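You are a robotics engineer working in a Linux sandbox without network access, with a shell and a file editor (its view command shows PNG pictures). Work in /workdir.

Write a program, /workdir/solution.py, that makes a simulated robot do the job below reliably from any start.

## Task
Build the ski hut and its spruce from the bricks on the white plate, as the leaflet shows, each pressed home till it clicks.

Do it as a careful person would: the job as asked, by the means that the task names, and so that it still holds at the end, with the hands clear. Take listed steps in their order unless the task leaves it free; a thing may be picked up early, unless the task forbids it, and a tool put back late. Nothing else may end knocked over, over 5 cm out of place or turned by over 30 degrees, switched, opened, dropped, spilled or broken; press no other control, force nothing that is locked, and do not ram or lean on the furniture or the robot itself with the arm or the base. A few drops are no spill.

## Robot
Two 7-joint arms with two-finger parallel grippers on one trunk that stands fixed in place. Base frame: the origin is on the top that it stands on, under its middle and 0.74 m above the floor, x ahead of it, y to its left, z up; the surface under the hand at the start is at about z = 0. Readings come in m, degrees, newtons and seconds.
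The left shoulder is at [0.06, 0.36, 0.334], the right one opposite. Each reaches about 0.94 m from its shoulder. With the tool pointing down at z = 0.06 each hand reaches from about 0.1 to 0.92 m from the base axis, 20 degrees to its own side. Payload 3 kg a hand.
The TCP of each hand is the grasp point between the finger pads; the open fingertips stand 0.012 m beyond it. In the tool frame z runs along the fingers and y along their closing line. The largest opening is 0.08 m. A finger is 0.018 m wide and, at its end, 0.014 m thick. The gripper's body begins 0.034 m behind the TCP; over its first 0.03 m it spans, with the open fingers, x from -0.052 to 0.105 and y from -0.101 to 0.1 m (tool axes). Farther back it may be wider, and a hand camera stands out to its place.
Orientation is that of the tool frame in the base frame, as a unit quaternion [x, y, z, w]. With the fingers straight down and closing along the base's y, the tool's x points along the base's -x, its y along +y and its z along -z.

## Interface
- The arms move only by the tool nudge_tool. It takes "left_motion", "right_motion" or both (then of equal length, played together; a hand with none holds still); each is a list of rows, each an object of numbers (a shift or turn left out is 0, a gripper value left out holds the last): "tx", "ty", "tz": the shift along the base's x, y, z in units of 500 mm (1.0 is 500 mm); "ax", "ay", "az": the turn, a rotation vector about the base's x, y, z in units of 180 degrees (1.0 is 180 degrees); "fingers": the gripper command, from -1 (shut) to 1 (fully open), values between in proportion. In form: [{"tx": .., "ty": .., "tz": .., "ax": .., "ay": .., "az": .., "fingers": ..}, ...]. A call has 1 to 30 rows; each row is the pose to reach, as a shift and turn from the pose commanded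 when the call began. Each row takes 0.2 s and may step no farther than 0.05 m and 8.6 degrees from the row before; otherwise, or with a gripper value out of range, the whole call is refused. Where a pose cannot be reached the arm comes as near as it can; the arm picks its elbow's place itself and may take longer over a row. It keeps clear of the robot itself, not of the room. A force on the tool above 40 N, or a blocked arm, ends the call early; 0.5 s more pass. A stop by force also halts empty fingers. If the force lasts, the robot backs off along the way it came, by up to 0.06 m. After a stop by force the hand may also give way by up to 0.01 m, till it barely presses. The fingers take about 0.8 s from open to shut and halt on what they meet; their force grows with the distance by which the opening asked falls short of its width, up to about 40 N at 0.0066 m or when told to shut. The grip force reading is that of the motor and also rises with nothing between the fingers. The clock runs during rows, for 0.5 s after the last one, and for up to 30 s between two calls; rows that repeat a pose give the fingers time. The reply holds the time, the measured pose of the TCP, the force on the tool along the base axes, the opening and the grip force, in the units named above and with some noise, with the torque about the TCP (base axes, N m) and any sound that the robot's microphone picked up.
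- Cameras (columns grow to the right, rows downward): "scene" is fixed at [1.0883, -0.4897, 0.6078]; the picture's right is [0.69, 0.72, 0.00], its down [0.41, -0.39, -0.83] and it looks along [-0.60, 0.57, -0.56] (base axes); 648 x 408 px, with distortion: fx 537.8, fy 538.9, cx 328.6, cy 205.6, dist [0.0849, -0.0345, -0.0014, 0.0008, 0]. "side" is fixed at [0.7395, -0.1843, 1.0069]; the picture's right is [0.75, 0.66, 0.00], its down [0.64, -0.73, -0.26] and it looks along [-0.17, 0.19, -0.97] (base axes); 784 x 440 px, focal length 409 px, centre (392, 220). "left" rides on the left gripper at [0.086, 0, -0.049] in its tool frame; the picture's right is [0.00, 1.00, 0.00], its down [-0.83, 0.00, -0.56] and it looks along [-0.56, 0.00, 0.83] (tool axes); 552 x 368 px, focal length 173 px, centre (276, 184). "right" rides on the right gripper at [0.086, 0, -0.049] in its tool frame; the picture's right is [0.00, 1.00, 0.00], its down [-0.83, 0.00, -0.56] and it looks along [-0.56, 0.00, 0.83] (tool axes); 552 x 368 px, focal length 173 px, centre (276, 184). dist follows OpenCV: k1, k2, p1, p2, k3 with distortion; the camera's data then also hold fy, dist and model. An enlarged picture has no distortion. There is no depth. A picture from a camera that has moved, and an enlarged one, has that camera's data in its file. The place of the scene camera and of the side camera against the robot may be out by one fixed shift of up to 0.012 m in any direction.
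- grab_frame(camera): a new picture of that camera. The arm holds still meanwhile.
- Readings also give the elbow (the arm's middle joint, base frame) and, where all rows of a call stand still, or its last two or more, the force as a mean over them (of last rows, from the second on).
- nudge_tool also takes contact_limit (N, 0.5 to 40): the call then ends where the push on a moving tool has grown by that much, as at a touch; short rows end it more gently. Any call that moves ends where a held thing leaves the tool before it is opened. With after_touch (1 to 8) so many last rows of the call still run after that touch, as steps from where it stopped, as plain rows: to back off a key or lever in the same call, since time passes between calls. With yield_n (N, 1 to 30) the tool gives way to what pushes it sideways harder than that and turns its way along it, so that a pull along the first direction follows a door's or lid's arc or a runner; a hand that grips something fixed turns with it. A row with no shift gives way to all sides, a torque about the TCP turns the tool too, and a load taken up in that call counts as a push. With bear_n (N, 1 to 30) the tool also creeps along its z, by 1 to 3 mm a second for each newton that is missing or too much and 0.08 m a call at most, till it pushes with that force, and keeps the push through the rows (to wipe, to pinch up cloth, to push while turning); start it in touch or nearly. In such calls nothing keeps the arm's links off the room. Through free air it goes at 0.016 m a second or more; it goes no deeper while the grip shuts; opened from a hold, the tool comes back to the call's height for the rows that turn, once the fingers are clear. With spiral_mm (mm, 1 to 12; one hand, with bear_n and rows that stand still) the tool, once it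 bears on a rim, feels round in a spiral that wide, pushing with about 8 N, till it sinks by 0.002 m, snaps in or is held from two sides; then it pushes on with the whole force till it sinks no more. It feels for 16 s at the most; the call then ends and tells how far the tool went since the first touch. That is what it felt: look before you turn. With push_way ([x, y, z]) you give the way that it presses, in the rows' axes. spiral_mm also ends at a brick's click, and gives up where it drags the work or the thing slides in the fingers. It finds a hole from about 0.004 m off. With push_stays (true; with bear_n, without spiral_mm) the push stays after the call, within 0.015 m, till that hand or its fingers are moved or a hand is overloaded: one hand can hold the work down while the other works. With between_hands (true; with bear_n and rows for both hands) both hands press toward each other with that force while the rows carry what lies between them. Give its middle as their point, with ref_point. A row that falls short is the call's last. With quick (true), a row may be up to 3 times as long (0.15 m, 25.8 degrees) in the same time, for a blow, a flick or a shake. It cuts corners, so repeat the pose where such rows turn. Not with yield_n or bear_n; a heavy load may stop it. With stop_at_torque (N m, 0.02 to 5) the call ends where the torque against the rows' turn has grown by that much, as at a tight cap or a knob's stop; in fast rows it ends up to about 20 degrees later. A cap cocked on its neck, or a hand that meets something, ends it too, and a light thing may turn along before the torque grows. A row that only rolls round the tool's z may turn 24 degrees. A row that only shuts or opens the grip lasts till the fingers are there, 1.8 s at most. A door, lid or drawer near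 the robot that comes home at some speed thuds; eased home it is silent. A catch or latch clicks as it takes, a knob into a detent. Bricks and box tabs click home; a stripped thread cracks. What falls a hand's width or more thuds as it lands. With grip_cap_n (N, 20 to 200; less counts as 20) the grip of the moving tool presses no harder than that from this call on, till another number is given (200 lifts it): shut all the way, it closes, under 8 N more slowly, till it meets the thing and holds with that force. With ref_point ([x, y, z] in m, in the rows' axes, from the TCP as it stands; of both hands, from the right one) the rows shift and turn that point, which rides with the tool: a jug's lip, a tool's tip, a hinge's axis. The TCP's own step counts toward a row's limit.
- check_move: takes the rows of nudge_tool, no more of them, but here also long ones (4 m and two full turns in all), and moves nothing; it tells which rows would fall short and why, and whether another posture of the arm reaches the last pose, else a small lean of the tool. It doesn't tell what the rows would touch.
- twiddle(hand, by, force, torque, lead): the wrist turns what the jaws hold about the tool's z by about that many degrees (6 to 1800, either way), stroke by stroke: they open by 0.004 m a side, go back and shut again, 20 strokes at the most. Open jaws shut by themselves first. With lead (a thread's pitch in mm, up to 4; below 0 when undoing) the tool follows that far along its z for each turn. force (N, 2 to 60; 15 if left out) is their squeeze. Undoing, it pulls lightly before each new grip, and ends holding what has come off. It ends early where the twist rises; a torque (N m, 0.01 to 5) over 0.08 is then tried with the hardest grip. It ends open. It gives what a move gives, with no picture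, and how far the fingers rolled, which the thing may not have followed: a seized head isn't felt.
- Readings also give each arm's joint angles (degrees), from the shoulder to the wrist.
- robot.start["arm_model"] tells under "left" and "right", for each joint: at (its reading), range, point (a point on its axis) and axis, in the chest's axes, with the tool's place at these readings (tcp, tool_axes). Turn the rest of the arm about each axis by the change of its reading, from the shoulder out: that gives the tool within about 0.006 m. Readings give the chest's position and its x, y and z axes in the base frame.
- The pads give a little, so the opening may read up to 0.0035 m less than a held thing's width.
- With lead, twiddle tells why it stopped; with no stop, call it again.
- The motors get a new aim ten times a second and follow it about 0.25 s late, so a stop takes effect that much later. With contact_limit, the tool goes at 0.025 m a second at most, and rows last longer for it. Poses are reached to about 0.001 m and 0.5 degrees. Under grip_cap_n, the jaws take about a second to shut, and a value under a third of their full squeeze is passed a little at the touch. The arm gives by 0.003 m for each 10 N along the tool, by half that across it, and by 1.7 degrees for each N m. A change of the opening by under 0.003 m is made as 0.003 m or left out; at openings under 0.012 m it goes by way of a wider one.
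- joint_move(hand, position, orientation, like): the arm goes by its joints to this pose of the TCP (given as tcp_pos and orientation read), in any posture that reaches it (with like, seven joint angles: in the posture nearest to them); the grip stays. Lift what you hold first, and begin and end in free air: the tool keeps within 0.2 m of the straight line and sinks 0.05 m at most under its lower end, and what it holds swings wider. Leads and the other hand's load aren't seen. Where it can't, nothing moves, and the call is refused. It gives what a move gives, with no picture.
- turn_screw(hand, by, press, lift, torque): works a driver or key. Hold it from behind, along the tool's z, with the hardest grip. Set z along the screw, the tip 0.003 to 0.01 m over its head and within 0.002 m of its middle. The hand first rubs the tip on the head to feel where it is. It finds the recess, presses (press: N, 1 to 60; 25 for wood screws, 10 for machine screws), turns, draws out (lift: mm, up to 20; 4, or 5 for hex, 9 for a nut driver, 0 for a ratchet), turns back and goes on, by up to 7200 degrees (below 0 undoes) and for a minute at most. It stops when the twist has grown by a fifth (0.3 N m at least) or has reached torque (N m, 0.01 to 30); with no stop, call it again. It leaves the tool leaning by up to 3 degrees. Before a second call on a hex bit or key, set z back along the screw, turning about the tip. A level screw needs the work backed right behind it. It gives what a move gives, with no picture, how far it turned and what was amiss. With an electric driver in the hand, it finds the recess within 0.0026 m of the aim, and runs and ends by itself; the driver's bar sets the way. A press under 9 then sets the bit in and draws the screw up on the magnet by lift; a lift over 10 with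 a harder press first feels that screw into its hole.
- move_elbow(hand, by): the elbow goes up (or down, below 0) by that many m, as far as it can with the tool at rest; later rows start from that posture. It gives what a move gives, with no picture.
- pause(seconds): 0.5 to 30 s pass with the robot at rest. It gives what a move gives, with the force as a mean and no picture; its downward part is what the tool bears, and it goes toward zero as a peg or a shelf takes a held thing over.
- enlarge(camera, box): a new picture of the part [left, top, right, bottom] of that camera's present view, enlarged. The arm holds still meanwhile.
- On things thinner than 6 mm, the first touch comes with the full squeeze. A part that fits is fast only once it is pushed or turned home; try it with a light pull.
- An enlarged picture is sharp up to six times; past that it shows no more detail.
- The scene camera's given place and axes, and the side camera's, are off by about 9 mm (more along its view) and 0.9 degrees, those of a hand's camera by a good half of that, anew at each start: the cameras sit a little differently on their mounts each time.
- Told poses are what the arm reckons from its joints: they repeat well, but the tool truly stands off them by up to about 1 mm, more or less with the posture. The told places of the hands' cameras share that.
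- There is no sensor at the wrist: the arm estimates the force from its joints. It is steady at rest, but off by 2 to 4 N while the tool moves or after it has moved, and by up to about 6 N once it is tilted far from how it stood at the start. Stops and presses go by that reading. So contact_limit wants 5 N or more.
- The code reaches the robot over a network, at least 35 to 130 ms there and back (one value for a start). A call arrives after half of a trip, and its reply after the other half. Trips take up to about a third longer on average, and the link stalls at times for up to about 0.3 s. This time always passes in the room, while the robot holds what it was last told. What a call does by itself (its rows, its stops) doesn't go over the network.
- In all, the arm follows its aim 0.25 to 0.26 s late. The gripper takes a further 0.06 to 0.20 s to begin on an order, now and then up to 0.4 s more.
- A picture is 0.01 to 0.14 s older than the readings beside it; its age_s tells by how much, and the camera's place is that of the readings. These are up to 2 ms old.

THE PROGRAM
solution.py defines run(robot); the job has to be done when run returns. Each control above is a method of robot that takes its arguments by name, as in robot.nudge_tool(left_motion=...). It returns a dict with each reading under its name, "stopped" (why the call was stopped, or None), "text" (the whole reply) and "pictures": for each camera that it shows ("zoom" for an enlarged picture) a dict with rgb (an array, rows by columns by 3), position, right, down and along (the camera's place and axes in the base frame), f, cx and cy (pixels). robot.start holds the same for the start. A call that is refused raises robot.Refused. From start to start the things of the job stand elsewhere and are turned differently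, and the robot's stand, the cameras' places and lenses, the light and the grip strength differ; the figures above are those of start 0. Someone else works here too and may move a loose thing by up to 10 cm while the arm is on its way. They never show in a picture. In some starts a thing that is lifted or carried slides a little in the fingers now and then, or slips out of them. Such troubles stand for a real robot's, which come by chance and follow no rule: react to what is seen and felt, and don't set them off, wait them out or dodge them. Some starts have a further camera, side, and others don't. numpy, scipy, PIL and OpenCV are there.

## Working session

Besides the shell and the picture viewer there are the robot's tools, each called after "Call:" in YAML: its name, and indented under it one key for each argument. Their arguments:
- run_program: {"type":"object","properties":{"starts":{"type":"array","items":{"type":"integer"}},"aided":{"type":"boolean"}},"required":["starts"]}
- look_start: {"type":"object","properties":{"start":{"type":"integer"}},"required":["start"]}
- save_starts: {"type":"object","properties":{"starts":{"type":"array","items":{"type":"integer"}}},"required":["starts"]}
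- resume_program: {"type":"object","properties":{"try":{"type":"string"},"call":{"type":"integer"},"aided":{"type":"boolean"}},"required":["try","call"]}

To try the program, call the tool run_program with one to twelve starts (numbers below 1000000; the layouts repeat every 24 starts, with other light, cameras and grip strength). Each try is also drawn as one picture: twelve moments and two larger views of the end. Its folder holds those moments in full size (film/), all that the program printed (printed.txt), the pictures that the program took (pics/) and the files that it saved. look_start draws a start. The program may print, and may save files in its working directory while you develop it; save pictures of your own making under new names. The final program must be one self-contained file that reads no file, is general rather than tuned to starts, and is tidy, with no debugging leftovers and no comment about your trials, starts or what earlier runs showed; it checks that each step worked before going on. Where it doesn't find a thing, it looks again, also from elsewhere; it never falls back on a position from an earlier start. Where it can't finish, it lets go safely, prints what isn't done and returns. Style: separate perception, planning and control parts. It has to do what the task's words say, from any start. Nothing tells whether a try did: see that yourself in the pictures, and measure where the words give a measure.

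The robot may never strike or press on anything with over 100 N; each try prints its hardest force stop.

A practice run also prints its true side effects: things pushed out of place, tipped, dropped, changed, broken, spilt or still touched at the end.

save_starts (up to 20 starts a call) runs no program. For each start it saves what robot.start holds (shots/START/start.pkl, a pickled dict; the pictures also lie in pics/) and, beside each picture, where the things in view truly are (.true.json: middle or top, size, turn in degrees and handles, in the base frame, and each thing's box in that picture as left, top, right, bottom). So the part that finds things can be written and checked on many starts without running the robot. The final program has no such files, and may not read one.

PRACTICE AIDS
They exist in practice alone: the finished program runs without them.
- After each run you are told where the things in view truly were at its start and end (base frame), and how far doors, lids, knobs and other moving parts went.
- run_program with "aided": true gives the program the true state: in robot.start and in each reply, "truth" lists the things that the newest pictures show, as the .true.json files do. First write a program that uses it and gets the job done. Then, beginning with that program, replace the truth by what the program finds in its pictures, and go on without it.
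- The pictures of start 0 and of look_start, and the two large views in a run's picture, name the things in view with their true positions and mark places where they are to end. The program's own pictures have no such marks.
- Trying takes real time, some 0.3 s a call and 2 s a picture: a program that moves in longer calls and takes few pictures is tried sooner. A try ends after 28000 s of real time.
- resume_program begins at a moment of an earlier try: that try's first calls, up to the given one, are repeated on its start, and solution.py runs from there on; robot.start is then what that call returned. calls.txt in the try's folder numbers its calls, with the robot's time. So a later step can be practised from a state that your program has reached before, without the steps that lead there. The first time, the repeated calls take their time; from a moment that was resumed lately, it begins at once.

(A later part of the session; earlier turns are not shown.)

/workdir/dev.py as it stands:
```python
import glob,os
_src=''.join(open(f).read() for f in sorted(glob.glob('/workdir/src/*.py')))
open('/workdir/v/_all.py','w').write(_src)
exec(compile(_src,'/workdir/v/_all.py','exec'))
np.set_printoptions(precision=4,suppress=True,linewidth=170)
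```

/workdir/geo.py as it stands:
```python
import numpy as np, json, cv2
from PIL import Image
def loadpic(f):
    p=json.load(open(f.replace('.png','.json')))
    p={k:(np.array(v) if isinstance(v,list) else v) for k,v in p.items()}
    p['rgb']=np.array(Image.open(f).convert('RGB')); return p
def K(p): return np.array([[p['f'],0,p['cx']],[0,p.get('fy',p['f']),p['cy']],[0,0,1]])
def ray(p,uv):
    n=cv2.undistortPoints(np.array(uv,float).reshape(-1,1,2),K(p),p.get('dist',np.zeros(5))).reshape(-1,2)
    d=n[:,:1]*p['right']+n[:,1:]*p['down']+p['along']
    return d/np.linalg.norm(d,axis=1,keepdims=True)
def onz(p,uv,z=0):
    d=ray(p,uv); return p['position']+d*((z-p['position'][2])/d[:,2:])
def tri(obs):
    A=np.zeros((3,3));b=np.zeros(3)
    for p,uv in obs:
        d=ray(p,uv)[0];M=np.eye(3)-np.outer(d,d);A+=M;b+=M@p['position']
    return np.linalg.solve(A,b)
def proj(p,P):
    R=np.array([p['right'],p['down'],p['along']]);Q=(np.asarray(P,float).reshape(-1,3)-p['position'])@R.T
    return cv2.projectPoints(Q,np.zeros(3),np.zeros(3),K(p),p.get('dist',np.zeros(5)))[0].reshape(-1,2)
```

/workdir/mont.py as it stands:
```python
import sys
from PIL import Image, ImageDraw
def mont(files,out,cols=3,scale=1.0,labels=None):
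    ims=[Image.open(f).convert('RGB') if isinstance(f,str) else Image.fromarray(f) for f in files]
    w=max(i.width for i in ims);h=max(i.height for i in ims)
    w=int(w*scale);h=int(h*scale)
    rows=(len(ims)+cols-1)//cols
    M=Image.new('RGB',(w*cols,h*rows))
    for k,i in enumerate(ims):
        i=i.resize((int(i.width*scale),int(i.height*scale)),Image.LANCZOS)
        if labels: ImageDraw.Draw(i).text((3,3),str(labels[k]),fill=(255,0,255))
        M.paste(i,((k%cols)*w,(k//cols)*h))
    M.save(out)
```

```bash
cd /workdir && sed -n 1,260p src/e_plan.py
```

```text
# ======================================================================================
# Planning: clearance and paths
# ======================================================================================

ROW_SHIFT, ROW_TURN = 0.04, 7.5 * DEG       # the longest step of one row
TRAVEL_HEIGHTS = (0.07, 0.11, 0.16, 0.24, 0.34)
KEEP_OFF = 0.098                            # the robot brings no hand nearer than this to the axis of an arm's foot
SQUEEZE = 3 * MM                            # how much of the safety margins may be given up in a tight place


def fixtures(chains):
    """The camera mast and the feet of the arms."""
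    blocks = [Post.between((-0.062, -0.042, 0), (0.022, 0.042, 0.08)),
              Box.between((-0.13, -0.03, 0), (0.0, 0.03, 0.09)),
              Box.between((-0.11, -0.025, 0), (-0.01, 0.025, 1.2))]
    for chain in chains:
        foot = flat_pose(*chain.shoulder[:2], 0)
        blocks += [Box.between((-0.155, -0.096, 0), (0.0, 0.096, 0.025), foot),
                   Box.between((-0.155, -0.075, 0), (-0.01, 0.075, 0.14), foot)]
        blocks += [Post.between((-r, -r, 0), (r, r, top), foot) for r, top in ((0.072, 0.04), (0.066, 0.1), (0.059, 0.25))]
    return blocks


class Surroundings:
    """What one arm has to keep clear of: the table, big blocks, the other arm and bricks."""

    def __init__(self, chain, blocks, other_arm, bricks):
        self.chain, self.blocks, self.other_arm = chain, blocks, other_arm
        tops = [apply(brick.pose, brick.shape.crown) if lean_of(brick.pose) < 8 * DEG else brick.skin for brick in bricks]
        self.crowns = np.concatenate([np.zeros((0, 3)), *tops])

    def room(self, tools, joints, opening, load=None):
        """The least room beyond the safety margins at any of these poses; `load` is a brick in the tool frame."""
        chain, fingers = self.chain, finger_blocks(opening) + ([load.bulk] if load else [])
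        tips = np.concatenate([block.corners() for block in fingers])
        body, tips = (np.einsum("nab,kb->nka", tools[:, :3, :3], p) + tools[:, None, :3, 3]
                      for p in (HAND_POINTS, tips))
        hand, balls = np.concatenate([body, tips], 1), chain.balls(joints)
        moving, own = chain.ball_link >= 2, chain.ball_link <= 1
        over_table = min(body[..., 2].min(), (balls[..., 2] - chain.ball_radius)[:, moving].min())
        rooms = [math.inf if over_table > 5 * MM else -1]
        for block in self.blocks:
            if block.distance(tools[:, :3, 3]).min() < 0.2:
                rooms.append(block.distance(hand).min() - 7 * MM)
            rooms.append((block.distance(balls[:, moving]) - chain.ball_radius[moving]).min() - 5 * MM)
        centres, radii, axes = self.other_arm
        rooms.append((apart(balls, centres[None]) - radii - chain.ball_radius[:, None]).min() - 12 * MM)
        links = np.concatenate([balls[:, own], np.broadcast_to(centres, (len(tools), *centres.shape))], 1)
        links, radii = (links - tools[:, None, :3, 3]) @ tools[:, :3, :3], np.append(chain.ball_radius[own], radii)
        rooms += [(block.distance(links) - radii).min() - 18 * MM for block in HAND_BLOCKS + fingers]
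        off_axes = apart(body[..., :2], axes[None]).min() - KEEP_OFF
        rooms.append(max(off_axes, off_axes / 2))
        for tool, low_body, low_tip in zip(tools, body[..., 2].min(1), tips[..., 2].min(1)):
            away = np.linalg.norm(self.crowns[:, :2] - tool[:2, 3], axis=1)
            for blocks, low, span, margin in ((HAND_BLOCKS, low_body, 0.17, 5 * MM), (fingers, low_tip, 0.09, 0.6 * MM)):
                points = self.crowns[(away < span) & (self.crowns[:, 2] > low - 0.02)]
                if len(points):
                    points = apply(invert(tool), points)
                    rooms += [block.distance(points).min() - margin for block in blocks]
        return min(rooms)

    def allows(self, tools, opening, load=None, spare=0.0, seed=None):
        """Whether the arm can follow these poses, one after the other, and keep clear."""
        if not len(tools):
            return True
        joints, sound = self.chain.solve(tools, seed)
        smooth = len(tools) < 2 or np.abs(np.diff(joints, axis=0)).max() < 30 * DEG
        return bool(sound.all() and smooth and self.room(np.array(tools), joints, opening, load) >= spare)

    def swing(self, start, end):
        """The glide between two poses that turns the hand the way round which its last joint allows."""
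        (first, last), _ = self.chain.solve([start, end])
        turn = self.chain.sense * ((last[0] - last[6]) - (first[0] - first[6]))
        return glide(start, end, turn + wrapped(heading_of(end) - heading_of(start) - turn))

    def routes(self, start, end, opening, load=None, floor=0.0):
        """Yields ways from `start` to `end`, as legs of poses: up, across (above `floor` if it can be) and down."""
        def clear(leg, spare):
            inner = [tool for tool in leg if min(np.linalg.norm((tool - other)[:2, 3]) for other in (start, end)) > 0.07]
            return self.allows(leg, opening, load, -SQUEEZE) and self.allows(inner, opening, load, spare)

        def dislike(way):
            height, detour = way
            return height + 0.1 * detour + (height < floor)

        lowest = min(start[2, 3], end[2, 3])
        heights = {lowest, max(lowest, floor), *(height for height in TRAVEL_HEIGHTS if height > lowest + 0.02)}
        sidesteps = [(reach * math.cos(a), reach * math.sin(a), 0) for reach in (0.11, 0.22) for a in np.arange(8) * 45 * DEG]
        for height, detour in sorted(itertools.product(heights, (False, True)), key=dislike):
            a, b = (raised(tool, max(0, height - tool[2, 3])) for tool in (start, end))
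            up, down = glide(start, a), glide(b, end)
            if not (clear(up, 0) and clear(down, 0)):
                continue
            vias = [shifted(tool, step) for tool in (a, b) for step in sidesteps] if detour else [a]
            for via in sorted(vias, key=lambda via: gap(a, via)[0] + gap(via, b)[0]):
                across = self.swing(a, via), self.swing(via, b)
                if all(clear(leg, 8 * MM) for leg in sorted(across, key=len)):
                    yield [leg for leg in (up, *across, down) if leg]
                    break

    def connects(self, start, end, opening, load=None, floor=0.0):
        return next(self.routes(start, end, opening, load, floor), None) is not None


def apart(points, others):
    return np.linalg.norm(points[:, :, None] - others[:, None], axis=-1)


def wrapped(angle):
    return (angle + math.pi) % (2 * math.pi) - math.pi


def tool_pose(position, heading, tilt=0.0, roll=0.0):
    """Fingers down, turned to `heading`; a tilt above zero lifts the camera's side of the hand."""
    return pose(position, (0, 0, heading)) @ pose(rotvec=(roll, tilt, 0)) @ FINGERS_DOWN


def heading_of(tool):
    return math.atan2(-tool[0, 1], tool[1, 1])


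def glide(start, end, turn=None):
    """Poses a row apart from `start` (left out) to `end`, turning about the vertical by `turn`."""
    if max(gap(start, end)) < 1e-6:
        return []
    heading = heading_of(start)
    turn = wrapped(heading_of(end) - heading) if turn is None else turn
    first, last = (rotvec_of(flat_pose(0, 0, -heading_of(tool)) @ tool @ invert(FINGERS_DOWN)) for tool in (start, end))
    shift = end[:3, 3] - start[:3, 3]
    count = math.ceil(max(np.linalg.norm(shift) / ROW_SHIFT, math.hypot(turn, np.linalg.norm(last - first)) / ROW_TURN))
    return [pose(start[:3, 3] + t * shift, (0, 0, heading + t * turn)) @ pose(rotvec=first + t * (last - first)) @ FINGERS_DOWN
            for t in np.arange(1, count + 1) / count]


# ======================================================================================
# Planning: grasps and transfers
# ======================================================================================

PICK_RISE, SEAT_RISE = 0.06, 0.032          # how far from a loose brick, and above a seat, the hand waits and looks
PICK_SLACK, RELEASE_SLACK = 0.014, 0.005    # how much wider than the brick the fingers open
WIDEST = 0.08
SHALLOW_DEPTH = 8.5 * MM                    # how far the fingers reach down a brick that has neighbours at its seat
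TOUCH_GAP = 3 * MM                          # from how high over a brick the fingers feel their way down onto it
TILTS = np.array([0, 12, -12, 24, -22, 35]) * DEG
TURNS = np.array([0, 45, -45, 90, -90, 135, -135, 180]) * DEG
PINCH_TILTS = np.array([-25, -12, 0, 20, 35, 50]) * DEG
CREEP = 0.7 * MM                            # how far the plate is apt to shift for each brick that is pressed onto it
BARRED, MOST_SHUNTS = 1000.0, 4             # the cost of a seat that no hand gets at, and how often the plate is moved for that


@dataclass(eq=False)
class Grasp:
    tool: np.ndarray        # the tool's pose in the brick's frame
    width: float            # nothing, or the widest opening, where the fingers only bear on top of the brick
    cost: float
    hover: float = 0.0      # how far above its seat the brick must be let go; 0 if the grip can press it home

    @property
    def grips(self):
        return 0 < self.width < WIDEST

    def opening(self, slack):
        return min(WIDEST, self.width + slack)


def square_grasp(shape, degrees, tilt, low, offset, hover=0.0):
    """Fingers that close along the brick's y turned by `degrees`, with their lowest edge `low` above its foot."""
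    tool = tool_pose((offset, 0, low + TIP * math.cos(tilt) + 0.009 * abs(math.sin(tilt))), degrees * DEG, tilt)
    tool = shifted(tool, -0.6 * TIP * tool[:3, 2] * (1, 1, 0))
    width = np.ptp(shape.corners @ tool[:3, 1])
    return Grasp(tool, width, 0.04 * abs(tilt) / DEG + 0.5 * (width > 0.05) + 0.7 * (shape is LONG and offset != 0), hover)


def square_grasps(shape):
    """Ways to hold an upright brick by two opposite walls, the plainest first."""
    grasps = []
    for degrees in range(0, 360, 30 if shape is ROUND else 180 if shape is SLOPE else 90):
        offsets = (-4.5 * MM,) if shape is SLOPE else (0, -0.014, 0.014) if shape is LONG and degrees % 180 == 0 else (0,)
        for offset in offsets:
            low = 1.5 * MM if shape is FLAT else STUD_HEIGHT + 3.5 * MM
            grasps += [square_grasp(shape, degrees, tilt, low, offset) for tilt in TILTS]
            if shape is not FLAT:
                grasps.append(square_grasp(shape, degrees, 0, shape.height - SHALLOW_DEPTH, offset,
                                           hover=STUD_HEIGHT + SHALLOW_DEPTH + 1.0 * MM))
    return sorted(grasps, key=lambda grasp: grasp.cost)


def touching_pose(point, heading, tilt):
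    """The tool's pose with the lowest part of the shut fingers on the point."""
    return tool_pose(point, heading, tilt) @ pose((0.009 * np.sign(tilt), 0, -TIP))


def touch(brick, finger, heading, tilt, off_centre):
    """A way to bear on a brick's top, in its middle or toward its rim: with both fingers shut (0) or one open one (-1, 1)."""
    top = brick.skin[brick.skin[:, 2] > brick.skin[:, 2].max() - 1.5 * MM]
    toward_hand = np.sign(tilt) * np.array([math.cos(heading), math.sin(heading), 0])
    point = top.mean(0) + np.clip(off_centre, 0, 0.6) * (top[(top @ toward_hand).argmax()] - top.mean(0))
    tool = touching_pose(point + (0, 0, TOUCH_GAP), heading, tilt) @ pose((0, finger * (WIDEST / 2 + 7 * MM), 0))
    return Grasp(invert(brick.pose) @ tool, abs(finger) * WIDEST, 0.01 * abs(tilt) / DEG + abs(off_centre))


def table_room(tool, opening):
    """By how much the hand is higher than it has to be to clear the table."""
    fingers = np.concatenate([block.corners() for block in finger_blocks(opening)])
    return min(apply(tool, HAND_POINTS)[:, 2].min() - 6 * MM, apply(tool, fingers)[:, 2].min() - 1.5 * MM)


def best_release(load, width):
    """How to let go of a held brick so that it comes to lie as nearly upright as it can.

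    Gives the cost, and the brick's pose for a hand that is over the origin and heads along x.
    """
    tools = [tool_pose((0, 0, 0), 0, tilt * DEG) for tilt in range(0, 360, 5)]
    lifts = [-load.moved(tool).skin[:, 2].min() for tool in tools]
    heights = [apply(tool @ load.pose, load.shape.centre_of_mass)[2] + lift for tool, lift in zip(tools, lifts)]
    leans = [lean_of(tool @ load.pose) for tool in tools]

    def lean_at_rest(k):
        lowest = min((k, k - 1, k + 1), key=lambda j: heights[j % len(tools)])
        return leans[k % len(tools)] if lowest == k else lean_at_rest(lowest)

    options = []
    for k in range(-5, 11):
        drop = max(0, -table_room(raised(tools[k], lifts[k]), width))
        cost = max(lean_at_rest(k - 2), lean_at_rest(k + 2)) + leans[k] + drop / 0.025
        options.append((cost, raised(tools[k], lifts[k] + drop) @ load.pose))
    return min(options, key=lambda option: option[0])


def pinches(brick):
    """Ways to hold a brick that lies any way up by two opposite walls; those that can turn it upright come first."""
    shape, grasps = brick.shape, []
    first = math.atan2(brick.pose[2, 1], brick.pose[2, 0]) if shape is ROUND else 0
    for angle in first + np.arange(0, 360, 30 if shape is ROUND else 90) * DEG:
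        axis = np.array([math.cos(angle), math.sin(angle), 0])
        (x, y, z), width = brick.pose[:3, :3] @ axis, np.ptp(shape.corners @ axis)
        if abs(z) > math.sin(40 * DEG):
            continue
        upright = tool_pose(apply(brick.pose, shape.centre_of_mass - axis * (axis @ shape.centre_of_mass)), math.atan2(-x, y), 0, math.asin(z))
        pads = grid((-5 * MM, 0, 5 * MM), (1.2 * MM - width / 2, width / 2 - 1.2 * MM), (-2 * MM, 3 * MM, 8 * MM))
        for tilt, (aside, up) in itertools.product(PINCH_TILTS, grid(np.arange(-12, 13, 4), np.arange(0, 21, 3)) * MM):
            tool = upright @ pose((aside, 0, -up), (0, tilt, 0))
            load = brick.moved(invert(tool))
            bearing = (load.depth_of(pads) > 0.8 * MM).reshape(3, 2, 3).all(1).mean()
            if bearing and table_room(tool, width + PICK_SLACK) > 0 and load.skin[:, 2].min() > -0.03:
                cost = best_release(load, width)[0] + 1.2 * (1 - bearing) + 15 * math.hypot(aside, up) + 1.5 * abs(z)
                grasps.append(Grasp(invert(load.pose), width, cost + 0.1 * abs(tilt) + 5 * width))
    return sorted(grasps, key=lambda grasp: grasp.cost)


GRASPS = {shape: square_grasps(shape) for shape in SHAPES}


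@dataclass
class Hold:
    """One arm with one grasp at one place."""
    side: str
    grasp: Grasp
    frame: np.ndarray       # the brick's pose there
    at_seat: bool = False
```

```bash
cd /workdir && sed -n 260,490p src/e_plan.py
```

```text
    at_seat: bool = False
    room: float = -math.inf
    cost: float = math.inf

    @property
    def tool(self):
        return self.frame @ self.grasp.tool

    @property
    def entry(self):
        """Where the hand waits and looks before it goes in."""
        if self.at_seat:
            return raised(self.tool, SEAT_RISE + self.grasp.hover)
        return shifted(self.tool, PICK_RISE * unit((0, 0, 1) - self.tool[:3, 2]))

    def judged(self, around):
        """Works out the room and the cost; a hold that the arm can't get to keeps an endless cost."""
        chain, tool = around[self.side].chain, raised(self.tool, self.grasp.hover if self.at_seat else 0)
        if np.linalg.norm((tool[:3, 3] - 0.207 * tool[:3, 2] - chain.shoulder)[:2]) > 0.81:
            return self
        tools = np.array([tool, (tool + self.entry) / 2, self.entry])
        joints, sound = chain.solve(tools)
        to_limit = np.minimum(joints - chain.low, chain.high - joints).min()
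        if sound.all() and to_limit > 8 * DEG:
            self.room = around[self.side].room(tools, joints, self.grasp.opening(RELEASE_SLACK if self.at_seat else PICK_SLACK))
            if self.room > (1.5 * MM if self.grasp.grips and not self.at_seat else 0):
                strain = max(0, 1 - to_limit / (30 * DEG)) + max(0, 1 - (joints[:, 3].min() - 36 * DEG) / (25 * DEG))
                self.cost = 0.5 * strain + 0.8 * max(0, 1 - self.room / (12 * MM))
        return self


def feasible(holds):
    return [hold for hold in holds if hold.cost < math.inf]


@dataclass
class Transfer:
    brick: Brick
    take: Hold              # None where the brick already rests over its seat
    put: Hold
    seat: Brick = None      # None where the brick only comes to another place on the table


class Planner:
    """Chooses the arm, the grasp and, where one grasp can't do it, a place to set the brick down between."""

    def __init__(self, site):
        self.site, self.random = site, np.random.default_rng(0)
        self.failures = []      # holds that were tried in vain
        self.shunts = 0

    def bad_marks(self, hold):
        return sum(hold.side == other.side and np.all(np.less(gap(hold.tool, other.tool), (0.012, 10 * DEG)))
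                   for other in self.failures)

    def untried_spots(self, without=None):
        spots = self.site.free_spots(without)
        for hold in self.failures:
            spots = spots[np.linalg.norm(spots - hold.frame[:2, 3], axis=1) > 0.04]
        return spots

    def seat_holds(self, seat, site):
        """The ways to bring a brick to its seat: with a grip that can press it home if there is one."""
        frame, screens, around = site.plate @ seat.pose, [brick.bulk for brick in site.assembly()], site.surroundings()
        top = apply(raised(frame, 8 * MM), seat.shape.crown)
        for shallow in (False, True):
            holds = feasible(Hold(side, grasp, frame, at_seat=True).judged(around)
                             for side in around for grasp in GRASPS[seat.shape] if bool(grasp.hover) == shallow)
            for hold in holds:
                hidden = np.any([screen.hides(apply(hold.tool, CAMERA_PLACE), top) for screen in screens], 0).mean()
                hold.cost += hold.grasp.cost + 3 * hidden + 0.3 * (hold.side != site.working) + self.bad_marks(hold)
            if holds:
                return sorted(holds, key=lambda hold: hold.cost)
        return []

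    def direct(self, brick, puts, around):
        """The ways to take the brick with one of the grasps that suit its seat, as (cost, take, put)."""
        ways = []
        for put in puts:
            if len(ways) > 3 and put.cost > min(way[0] for way in ways):
                break
            for take in feasible(Hold(put.side, put.grasp, frame).judged(around) for frame in brick.shape.alike(brick.pose)):
                distance, turn = gap(take.frame, put.frame)
                if self.bad_marks(take) < 2:
                    ways.append((put.cost + take.cost + distance + 0.1 * turn + self.bad_marks(take), take, put))
        return sorted(ways, key=lambda way: way[0])

    def approachable(self, take, around):
        site = self.site
        return around[take.side].connects(site.rest_pose(take.side), take.entry, take.grasp.opening(PICK_SLACK), floor=site.safe_height())

    def portable(self, load, tool, put, around):
        return around[put.side].connects(tool, self.site.over(put), put.grasp.width, load, self.site.safe_height())

    def passable(self, transfer, around):
        take = transfer.take
        return self.portable(transfer.brick.moved(invert(take.tool)), take.entry, transfer.put, around) and self.approachable(take, around)

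    def relay(self, brick, puts, around):
        """A transfer to a free spot from which one of the `puts` can take the brick on."""
        takes = feasible(Hold(side, grasp, brick.pose).judged(around)
                         for side in around for grasp in GRASPS[brick.shape] if not grasp.hover)
        takes = sorted((take for take in takes if self.bad_marks(take) < 2),
                       key=lambda take: take.cost + take.grasp.cost + self.bad_marks(take))
        spots = self.untried_spots(brick)
        detour = sum(weight * np.linalg.norm(spots - frame[:2, 3], axis=1) for weight, frame in ((1, brick.pose), (1.5, self.site.plate)))
        takes, tries = takes[:5], 0
        for spot, turn in itertools.product(spots[np.argsort(detour)][:60], TURNS):
            there = Brick(brick.shape, brick.colour, flat_pose(*spot, yaw_of(brick.pose) + turn))
            for take in takes:
                put = Hold(take.side, take.grasp, there.pose).judged(around)
                if put.cost < 0.4:
                    if any(onward.cost < 0.4 for _, onward, _ in self.direct(there, puts[:6], around)):
                        if self.passable(Transfer(brick, take, put), around):
                            return Transfer(brick, take, put)
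                        takes = takes[1:] + takes[:1]
                        tries += 1
                    break
            if tries > 8:
                break
        return None

    def touches(self, brick, around):
        """Yields ways to bear on a brick that the hand can get to; where room is short, the most promising are varied."""
        for fingers in ((0,), (-1, 1)):
            ways = list(itertools.product(around, fingers, np.arange(0, 360, 15) * DEG, np.array([0, 25, -25, 42, 55]) * DEG, [0]))
            for spread in (1, 0.6, 0.4, 0.3, 0):
                holds = [Hold(side, touch(brick, *way), brick.pose).judged(around) for side, *way in ways]
                takes = sorted(feasible(holds), key=lambda take: take.cost + take.grasp.cost)
                yield from (take for take in takes[:12] if not self.bad_marks(take) and self.approachable(take, around))
                best = [ways[k] for k in np.argsort([-hold.room for hold in holds])[:10]]
                ways = [(*way[:2], *self.random.normal(way[2:], spread * np.array([7 * DEG, 7 * DEG, 0.4]))) for way in best * 20]

    def slide(self, brick, _, around):
        """A transfer that draws a brick which can't be gripped over the table, to where there is more room."""
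        takes = list(itertools.islice(self.touches(brick, around), 6))
        for end, take in itertools.product(self.site.slide_ends(brick)[:60], takes):
            put = Hold(take.side, take.grasp, end).judged(around)
            if put.cost < math.inf and around[take.side].allows(glide(take.tool, put.tool), take.grasp.width, spare=-1 * MM):
                return Transfer(brick, take, put)
        return None

    def way_to_set_down(self, side, tool, load, without=None):
        """A hold on a handy free spot where the arm can leave the brick that it has at `tool`, or None."""
        around, spots = self.site.surroundings(without), self.untried_spots(without)
        grasp = Grasp(invert(load.pose), np.ptp(apply(load.pose, load.shape.corners)[:, 1]), 0)
        _, release = best_release(load, grasp.width)
        spots = spots[np.argsort(self.site.awkwardness(spots, without) + 2 * np.linalg.norm(spots - tool[:2, 3], axis=1))]
        puts = (Hold(side, grasp, flat_pose(*spot, heading_of(tool) + turn) @ release).judged(around)
                for spot, turn in itertools.product(spots[:150], TURNS))
        puts = itertools.islice((put for put in puts if put.cost < 0.5), 12)
        return next((put for put in puts if self.portable(load, tool, put, around)), None)

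    def righting(self, brick, _, around):
        """A transfer that takes a fallen brick to a free spot and turns it toward upright on the way."""
        takes = (Hold(side, grasp, brick.pose).judged(around) for grasp in pinches(brick) for side in around)
        takes = feasible(itertools.islice((take for take in takes if take.cost < math.inf and self.bad_marks(take) < 2), 40))
        for take in sorted(takes, key=lambda take: take.grasp.cost + 0.5 * take.cost + self.bad_marks(take))[:8]:
            put = self.approachable(take, around) and self.way_to_set_down(take.side, take.entry, brick.moved(invert(take.tool)), brick)
            if put:
                return Transfer(brick, take, put)
        return None

    def clearing(self, brick, seats):
        """A transfer that deals with a brick which lies on the assembly: it goes home if it is over its seat, else away."""
        site = copy.copy(self.site)
        site.loose = [other for other in site.loose if other is not brick]
        for seat in seats:
            if site.is_over(brick, seat):
                for put in self.seat_holds(seat, site)[:1]:
                    return Transfer(brick, None, put, seat)
        return self.righting(brick, None, site.surroundings()) or self.slide(brick, None, site.surroundings())

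    def shunt(self):
        """A transfer that draws the plate a little way, if the hand couldn't get at some seat where it lies now; else None."""
        site, trouble = self.site, self.trouble_with(self.site.plate)
        if trouble < BARRED or self.shunts == MOST_SHUNTS:
            return None
        self.shunts += 1
        moved, ends = copy.copy(site), site.plate_places()
        costs = [self.trouble_with(end) + 300 * max(0, 0.025 - site.crowding(end)) for end in ends]
        moved.plate, before = ends[np.argmin(costs)], site.surroundings()
        shift, after = (moved.plate - site.plate)[:3, 3], moved.surroundings()
        patches = [Brick(FLAT, "white", site.plate @ flat_pose(*place * PITCH, 0)) for place in grid((1, 2, 3, -1, -2, -3), (0, 2, -2))]
        ways = itertools.product(patches + site.assembly()[:0:-1], np.array([0, 25, -25]) * DEG, before, np.arange(0, 360, 30) * DEG)
        for patch, tilt, side, heading in ways if min(costs) < trouble - BARRED / 2 else ():
            take = Hold(side, touch(patch, 0, heading, tilt, 0), patch.pose).judged(before)
            if take.cost < 0.9 and not self.bad_marks(take):
                put = Hold(side, take.grasp, shifted(patch.pose, shift)).judged(after)
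                if put.cost < 0.9 and self.approachable(take, before):
                    return Transfer(PLATE, take, put)
        return None

    def next_transfer(self, seats):
        """The next transfer that brings one of these seats nearer to being filled, or None."""
        site, options, errands = self.site, [], []
        clearings = (self.clearing(brick, seats) for brick in site.loose if site.touches_assembly(brick))
        transfer = next(filter(None, clearings), None) or self.shunt()
        if transfer:
            return transfer
        for seat in seats:
            puts = self.seat_holds(seat, site)
            for brick in (brick for brick in site.loose if puts and brick.like(seat)):
                around = site.surroundings(without=brick)
                if brick.stands:
                    options += [(cost, Transfer(brick, take, put, seat), around) for cost, take, put in self.direct(brick, puts, around)]
                errands.append((brick, puts, around))
        for _, transfer, around in sorted(options, key=lambda option: option[0])[:6]:
            if self.passable(transfer, around):
                return transfer
        means = [(self.relay if errand[0].stands else self.righting, errand) for errand in errands]
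        means += [(self.slide, errand) for errand in errands]
        return next(filter(None, (plan(*errand) for plan, errand in means)), None)

    def trouble_with(self, plate):
        """How hard the open seats would be to fill with the plate in this pose, give or take what it may creep meanwhile."""
        site, seats, total = copy.copy(self.site), self.site.open_seats(), 0.0
        site.plate, site.loose, site.working = plate, [], None
        site.furniture = [Box(block.pose, block.half + CREEP * (len(seats) - 1)) for block in site.furniture]
        for seat in seats:
            holds = self.seat_holds(seat, site)
            total += holds[0].cost + 3 * bool(holds[0].grasp.hover) if holds else BARRED
            site.built = site.built + [seat]
        return total
```

```bash
cd /workdir && grep -v "locate\|identify\|sound" runs/027_start49/notes.txt | cut -c1-190 | grep -B5 -A1 "HINDERED" | head -60; sed -n 1,142p src/d_kin.py
```

```text
 262.4 v71 rests brown 2x4 (0.37 0.03 0.39 | 0.27 -0.23 -0.07)
 262.4 v71 STATE 4 call 269
 262.4 v71 PLAN brown 2x4 [0.888 0.102] left relay to [0.78 0.04] grasp (-0.46 1.26 41.24 | 180.00 -42.00 -69.78)  SLIDE room 21 3 cpu 4.4
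 272.8 v71 travel left [0.866 0.107 0.097] 165 q [6, 63, 12, 71, -48, 7, -142] want [16, 61, 0, 75, -16, 2, -163]
 275.3 v74 fingers 0.0 0.0 31.7 (875.70 104.60 72.50 | -179.97 -42.35 -15.66)
 277.2 v74 HINDERED the left arm fell short by 6 mm
 278.3 v74 HINDERED the left arm fell short by 7 mm
 280.2 v77 STATE 5 call 290
--
 555.2 v131 PLAN white flat 2x2 [0.605 0.137] left seat 9 grasp (0.00 1.50 15.11 | -180.00 -12.00 -90.00)   room 6 2 cpu 1.8
 563.0 v131 travel right [ 0.4  -0.48  0.42] 0 q [4, -38, -18, 139, -12, 78, -8] want [-19, -36, 0, 140, 0, 76, -19]
 568.0 v131 travel left [0.604 0.129 0.075] -97 q [23, 32, 2, 114, -20, 39, -56] want [25, 32, 0, 114, -18, 39, -57]
 573.5 v134 fingers 0 0.0307 40.7 (604.40 135.70 15.40 | -179.95 -11.71 83.15)
 575.6 v134 !! nudge_tool stopped in row 2 (left hand): the held thing left the tool; the commanded pose is now the measured one []
 575.6 v134 HINDERED the left arm was stopped: stopped in row 2 (left hand): the held thing left the tool; the commanded pose is now the measured one
 575.6 v134 travel left [0.529 0.041 0.123] 28 q [21, 26, 4, 115, -18, 44, -58] want [32, 24, 0, 119, 15, 45, 49]
--
 687.8 v152 PLAN white flat 2x2 [ 0.691 -0.077] right relay to [ 0.69 -0.09] grasp (-0.00 -8.08 -5.18 | 0.00 -12.51 -90.00)   room 32 22 cpu 2.7
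 707.0 v152 travel right [ 0.705 -0.08   0.077] 171 q [16, 52, 8, 77, 1, 62, -150] want [22, 51, 0, 77, 8, 62, -154]
 707.0 v154 recognise [[0.691, -0.076, 0.006]] white flat 2x2 (690.79 -76.98 10.62 | -179.93 -0.03 -8.81) lean 180 e 74 cpu 2.7
 714.2 v155 fingers 0 0.0309 41.2 (698.60 -78.60 16.30 | 179.93 12.32 -9.24)
 718.1 v155 !! nudge_tool stopped in row 3 (right hand): the held thing left the tool; the commanded pose is now the measured one ['heard: thud']
 718.1 v155 HINDERED the right arm was stopped: stopped in row 3 (right hand): the held thing left the tool; the commanded pose is now the measured one
 718.1 v155 travel right [ 0.665 -0.086  0.123] 171 q [22, 37, 3, 99, -9, 38, -141] want [26, 31, 0, 113, -106, 27, -48]
--
1139.9 v206 recognise [[0.665, -0.098, 0.005]] white flat 2x2 (664.93 -98.36 10.65 | 179.89 -0.02 77.97) lean 180 e 74 cpu 2.4
1146.9 v207 fingers 0 0.0309 40.4 (666.20 -90.60 14.90 | 179.63 15.82 77.90)
1153.6 v207 travel left [ 0.639 -0.134  0.123] -147 q [62, 54, -18, 76, -45, 56, -67] want [50, 53, 0, 74, -59, 62, -63]
1159.8 v207 fingers 0.0449 0.0447 0.0 (660.00 -119.40 25.80 | -179.88 -50.21 33.45)
1160.8 v208 recognise [[0.665, -0.116, 0.015]] white flat 2x2 (673.28 -110.87 10.20 | -180.00 3.14 -146.12) lean 177 e 78 cpu 2.9
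1160.8 v208 HINDERED the white flat 2x2 can't be brought home
1172.5 v208 travel left [0.4  0.48 0.42] 0 q [-4, -37, -12, 140, -8, 77, -13] want [-19, -36, 0, 140, 0, 76, -19]
# ======================================================================================
# Planning: the arms' kinematics and their shape
# ======================================================================================

TIP = 12 * MM               # how far the fingertips stand beyond the TCP
CAMERA_PLACE = (0.086, 0.0, -0.049)
HAND_BLOCKS = [             # the gripper's body, its front block and the camera, in the tool frame
    Box.between((-0.024, -0.102, -0.060), (0.024, 0.102, -0.035)),
    Box.between((-0.033, -0.104, -0.105), (0.033, 0.104, -0.060)),
    Box.between((-0.053, -0.018, -0.080), (-0.020, 0.018, -0.034)),
    Box.between((0.065, -0.024, -0.085), (0.106, 0.024, -0.034)),
    Box.between((0.020, -0.012, -0.105), (0.085, 0.012, -0.055)),
]


def finger_blocks(opening):
    """The two fingers' tips and shanks, in the tool frame."""
    blocks = []
    for mirror in (np.eye(4), pose(rotvec=(0, 0, math.pi))):
        inner = opening / 2
        blocks.append(Box.between((-0.009, inner, -0.010), (0.009, inner + 0.014, TIP), mirror))
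        blocks.append(Box.between((-0.0105, inner + 0.006, -0.036), (0.0105, inner + 0.027, -0.008), mirror))
    return blocks


def surface_points(blocks, spacing):
    """Points on the faces of the blocks."""
    points = []
    for block in blocks:
        lattice = grid(*[np.linspace(-h, h, math.ceil(2 * h / spacing) + 1) for h in block.half])
        points.append(apply(block.pose, lattice[np.isclose(np.abs(lattice), block.half).any(1)]))
    return np.concatenate(points)


HAND_POINTS = surface_points(HAND_BLOCKS, 0.018)


class Chain:
    """One arm's joints, from the model that the robot gives. All methods work on batches."""

    def __init__(self, model, chest):
        self.rest = np.radians(model["at"])
        self.low, self.high = np.radians(model["range"]).T
        self.points = apply(chest, model["point"])
        self.axes = unit(np.array(model["axis"]) @ chest[:3, :3].T)
        self.tool = np.eye(4)
        self.tool[:3, :3] = Rotation.from_matrix(np.array(model["tool_axes"]).T).as_matrix()
        self.tool[:3, 3] = model["tcp"]
        self.tool = chest @ self.tool
        self.shoulder = self.points[1]
        self.sense = np.sign(self.axes[0, 2])
        self.ball_link, self.ball_centre, self.ball_radius = self._balls()

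    def _balls(self):
        """Balls that cover the links at the model's rest posture."""
        shoulder, upper, elbow, wrist, flange = self.points[[1, 2, 3, 4, 6]]
        fore = self.axes[4] * np.sign(self.axes[4] @ (wrist - elbow))
        root = wrist - fore * (fore @ (wrist - elbow))
        side = self.sense * self.axes[5]
        pod = self.tool[:3, :3] @ np.array([-1.0, -self.sense, 0.0]) / math.sqrt(2)
        ahead = self.tool[:3, 2]
        balls = [(0, shoulder + s * self.axes[1], 0.062) for s in (-0.07, 0, 0.07)]
        balls += [(0, shoulder + s * self.axes[1] - (0, 0, 0.07), 0.056) for s in (-0.035, 0.035)]
        balls += [(1, shoulder + t * (upper - shoulder), 0.065) for t in (0.25, 0.45, 0.65, 0.85)]
        balls += [(2, elbow + s * self.axes[3], 0.062) for s in (-0.055, 0, 0.055)]
        balls += [(3, root + t * fore, 0.063) for t in (0.06, 0.12, 0.18)]
        balls += [(4, wrist - t * fore + s * side, r) for t, s, r in
                  ((0.16, 0.055, 0.045), (0.11, 0.08, 0.038), (0.06, 0.085, 0.042), (0, 0.08, 0.052))]
        balls += [(5, wrist + s * side, 0.056) for s in (-0.005, 0.03)]
        balls += [(5, flange - t * ahead, 0.052) for t in (0.15, 0.11, 0.07)]
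        balls += [(6, flange - 0.025 * ahead + t * pod, r) for t, r in ((0, 0.048), (0.06, 0.036))]
        link, centre, radius = zip(*balls)
        return np.array(link), np.array(centre), np.array(radius)

    def _motions(self, joints):
        """How each link has moved from the rest posture: array of (batch, 7, 4, 4)."""
        turns = (np.atleast_2d(joints) - self.rest)[..., None] * self.axes
        steps = np.zeros(turns.shape[:2] + (4, 4))
        steps[..., :3, :3] = Rotation.from_rotvec(turns.reshape(-1, 3)).as_matrix().reshape(-1, 7, 3, 3)
        steps[..., :3, 3] = self.points - np.einsum("njab,jb->nja", steps[..., :3, :3], self.points)
        steps[..., 3, 3] = 1
        for j in range(1, 7):
            steps[:, j] = steps[:, j - 1] @ steps[:, j]
        return steps

    def forward(self, joints):
        return self._motions(joints)[:, 6] @ self.tool

    def balls(self, joints):
        motions = self._motions(joints)[:, self.ball_link]
        return np.einsum("nkab,kb->nka", motions[..., :3, :3], self.ball_centre) + motions[..., :3, 3]

    def _guess(self, tools):
        """A posture with the arm in one upright plane and the hand turned about as wanted."""
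        wrist = tools[:, :3, 3] - 0.207 * tools[:, :3, 2] - self.shoulder
        heading = np.arctan2(wrist[:, 1], wrist[:, 0])
        out = np.hypot(wrist[:, 0], wrist[:, 1]) - 0.088
        span = np.clip(np.hypot(out, wrist[:, 2]), 0.22, 0.70)
        upper, fore = 0.3266, 0.3928
        bend = np.arccos((span ** 2 - upper ** 2 - fore ** 2) / (2 * upper * fore)) + 26.8 * DEG
        lean = (np.arctan2(out, wrist[:, 2]) - 14.6 * DEG
                - np.arccos((span ** 2 + upper ** 2 - fore ** 2) / (2 * span * upper)))
        turn = np.arctan2(-tools[:, 0, 1], tools[:, 1, 1])
        roll = self.sense * (heading - turn)
        middle = (self.low[6] + self.high[6]) / 2
        roll = (roll - middle + math.pi) % (2 * math.pi) - math.pi + middle
        zero = np.zeros(len(tools))
        return np.stack([self.sense * heading, lean, zero, bend, zero,
                         math.pi - lean - bend, roll], 1)

    def solve(self, tools, seed=None):
        """Joint angles for the tool poses, with the third joint at zero or as in `seed`, and which are sound."""
        tools = np.asarray(tools).reshape(-1, 4, 4)
        joints = self._guess(tools) if seed is None else np.broadcast_to(seed, (len(tools), 7)).copy()
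        free = np.array([1, 1, 0, 1, 1, 1, 1])
        for _ in range(14):
            motions = self._motions(joints)
            now = motions[:, 6] @ self.tool
            error = np.hstack([tools[:, :3, 3] - now[:, :3, 3],
                               0.3 * rotvec_of(tools[:, :3, :3] @ now[:, :3, :3].transpose(0, 2, 1))])
            miss = np.linalg.norm(error, axis=1)
            if miss.max() < 0.05 * MM:
                break
            axes = np.einsum("njab,jb->nja", motions[..., :3, :3], self.axes)
            points = np.einsum("njab,jb->nja", motions[..., :3, :3], self.points) + motions[..., :3, 3]
            slopes = np.concatenate([np.cross(axes, now[:, None, :3, 3] - points), 0.3 * axes], 2) * free[:, None]
            normal = slopes.transpose(0, 2, 1) @ slopes + 2e-5 * np.eye(6)
            step = (slopes @ np.linalg.solve(normal, error[..., None]))[..., 0]
            joints += step / np.maximum(1, np.abs(step).max(1, keepdims=True) / 0.35)
            joints[:, 3] = np.maximum(joints[:, 3], 30 * DEG)
        margin = 5 * DEG
        inside = ((joints > self.low + margin) & (joints < self.high - margin)).all(1)
        return joints, inside & (miss < 0.5 * MM) & (joints[:, 3] > 36 * DEG)


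def chest_pose(reading):
    chest = np.eye(4)
    chest[:3, :3] = np.array(reading["chest axes"]).T
    chest[:3, 3] = reading["chest position"]
    return chest
```

```bash
cd /workdir && cat dv.py resume.py t_right.py; grep -n "STATE" runs/027_start49/notes.txt | tail -18 | head -5
```

```text
from dev import *
import geo,tr,glob,time,pickle,json
from mont import mont
from PIL import Image
def over(view,fits,scale=2):
    im=cv2.resize(view.rgb,None,fx=scale,fy=scale,interpolation=cv2.INTER_CUBIC)
    for f in fits:
        px,_=f.wire.draw(f.pose,view)
        for (u,v),s in zip(px,f.support):
            cv2.circle(im,(int(((u+.5)*scale-.5)*8),int(((v+.5)*scale-.5)*8)),8,(0,255,255) if s>0.5 else (255,0,255),-1,cv2.LINE_AA,3)
    return im
def ps(T): 
    r=Rotation.from_matrix(T[:3,:3]).as_euler('xyz',degrees=True)
    return '(%.2f %.2f %.2f | %.2f %.2f %.2f)'%(*(T[:3,3]*1000),*r)
def lastrun(): return sorted(glob.glob('/workdir/runs/*'))[-1]
SH={s.name:s for s in (BASE,)+SHAPES}
def unm(m): return [Box(p,c) if n=='box' else Brick(SH[n],c,p) for n,c,p in m]
class Log:
    def __init__(s,run):
        if not run.startswith(('runs','/')): run=sorted(glob.glob(f'/workdir/runs/{run}*'))[0]
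        s.d=pickle.load(open(run+'/log.pkl','rb'));s.views=s.d['views'];s.fits=s.d['fits'];s.site=s.d.get('site')
    def view(s,k):
        e=s.views[k];v=View(cv2.imdecode(e['jpg'],1),e['camera'],e['focal'],e['centre'],[b.moved(e['tool']) for b in finger_blocks(e['opening'])+HAND_BLOCKS[:1]]);v.index=k;return v
    def overlay(s,k,scale=1.5):
        v=s.view(k);fs=[]
        for f in s.fits:
            if f['view']==k and f['pose'] is not None:
                w=Wire.of(unm(f['model']),f['pose'],v,unm(f.get('screens',[])));fs.append(Fit(f['pose'],w,support_of(v,w,f['pose'])))
        return over(v,fs,scale)
def drawbox(im,v,b,c=(255,0,255),s=1,o=(0,0)):
    P=b.corners()
    for a in range(8):
        for k in (1,2,4):
            if not a&k:
                L=np.linspace(P[a],P[a|k],20);L=L[(L-v.eye)@v.camera[:3,2]>0.02]
                if len(L)>1: cv2.polylines(im,[np.rint((v.project(L)+.5-o)*s-.5).clip(-5000,5000).astype(np.int32)],False,c,1,cv2.LINE_AA)
def state_site(run,k):
    L=Log(run);st=L.d['states'][k];i=int(run.split('start')[-1])%24;s=tr.start(i)
    site=Site({h:Chain(s['arm_model'][h],chest_pose(s)) for h in ('left','right')})
    site.plate=st['plate'];site.loose=unm(st['loose']);site.furniture=unm(st['furniture']);site.built=[SEATS[k] for k in st['built']];site.ground=st['ground'];site.working=st['working'];site.plate_home=site.plate[:2,3]
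    return site
def state_at(run,t):
    N=open(sorted(glob.glob(f'/workdir/runs/{run}*'))[0]+'/notes.txt').read().split('\n')
    return [int(l.split('STATE')[1].split()[0]) for l in N if 'STATE' in l and float(l.split()[0])<=t+0.05][-1]
def todo(site): return next([s for s in seats if s not in site.built] for seats in STEPS.values() if any(s not in site.built for s in seats))
import sys,glob,pickle,base64,os
run=sorted(glob.glob(f'/workdir/runs/{sys.argv[1]}*'))[0]
st=pickle.load(open(run+'/log.pkl','rb'))['states'][int(sys.argv[2])]
os.system('sh /workdir/build.sh')
s=open('/workdir/solution.py').read().replace('STATE=None','STATE=%r'%base64.b64encode(pickle.dumps(st)))
open('/workdir/solution.py','w').write(s)
print(os.path.basename(run),'call',st['call'],'built',len(st['built']))
from t_cases import *
import sys
from t_plan import mksite
for s in SHAPES: print(s.name,np.round(s.centre_of_mass*1e3,1),end='; ')
print()
C=cases();lean=lambda P:round(math.acos(min(1,P[2,2]))/DEG)
for k,c in enumerate(C):
    if k%2!=int(sys.argv[1]): continue
    p=np.array(c['truth'][1])
    if not(c['truth'][3]>5 or p[2]>0.014): continue
    v=c['L'].view(c['views'][-1][1])
    if not v.shows(p,30): continue
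    site=mksite(int(c['run'].split('t')[-1]));site.plate=c['plate'];site.built=[SEATS[i] for i in c['built']];site.loose=[b for b in unm(c['loose']) if b.pose[2,3]==0];site.furniture=unm(c['furniture']);site.ground=c['ground']
    kind=Brick(SH[c['kind'][0]],c['kind'][1],np.eye(4));b=recognise(v,[p],[kind],site.assembly(),site.loose)
    if not b or not b.like(kind): print(k,'not seen');continue
    site.note(b);pl=Planner(site);t=time.time();ar=site.surroundings(b)
    T=pl.righting(b,None,ar)
    if T:
        tl=lambda tool:round(math.atan2(-(flat_pose(0,0,-heading_of(tool))@tool)[0,2],-tool[2,2])/DEG)
        print(k,b,'A'*bool(site.touches_assembly(b)),'lean',lean(b.pose),'->',lean(T.put.frame),'drop %.0f'%(1e3*Brick(b.shape,'',T.put.frame).skin[:,2].min()),'tilts',tl(T.take.tool),tl(T.put.tool),'w %.0f'%(T.take.grasp.width*1e3),'tcp',np.round((T.take.grasp.tool[:3,3]-b.shape.centre_of_mass)*1e3),'cost %.1f'%T.take.grasp.cost,'t %.0f'%(time.time()-t),flush=True)
    else: print(k,b,lean(b.pose),np.round(p,2),'NO PINCH; slide',bool(pl.slide(b,None,ar)),flush=True)
292: 480.5 v114 STATE 10 call 529
324: 524.7 v123 STATE 11 call 584
348: 555.2 v131 STATE 12 call 622
362: 578.0 v140 STATE 13 call 652
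373: 606.8 v144 STATE 14 call 679
```

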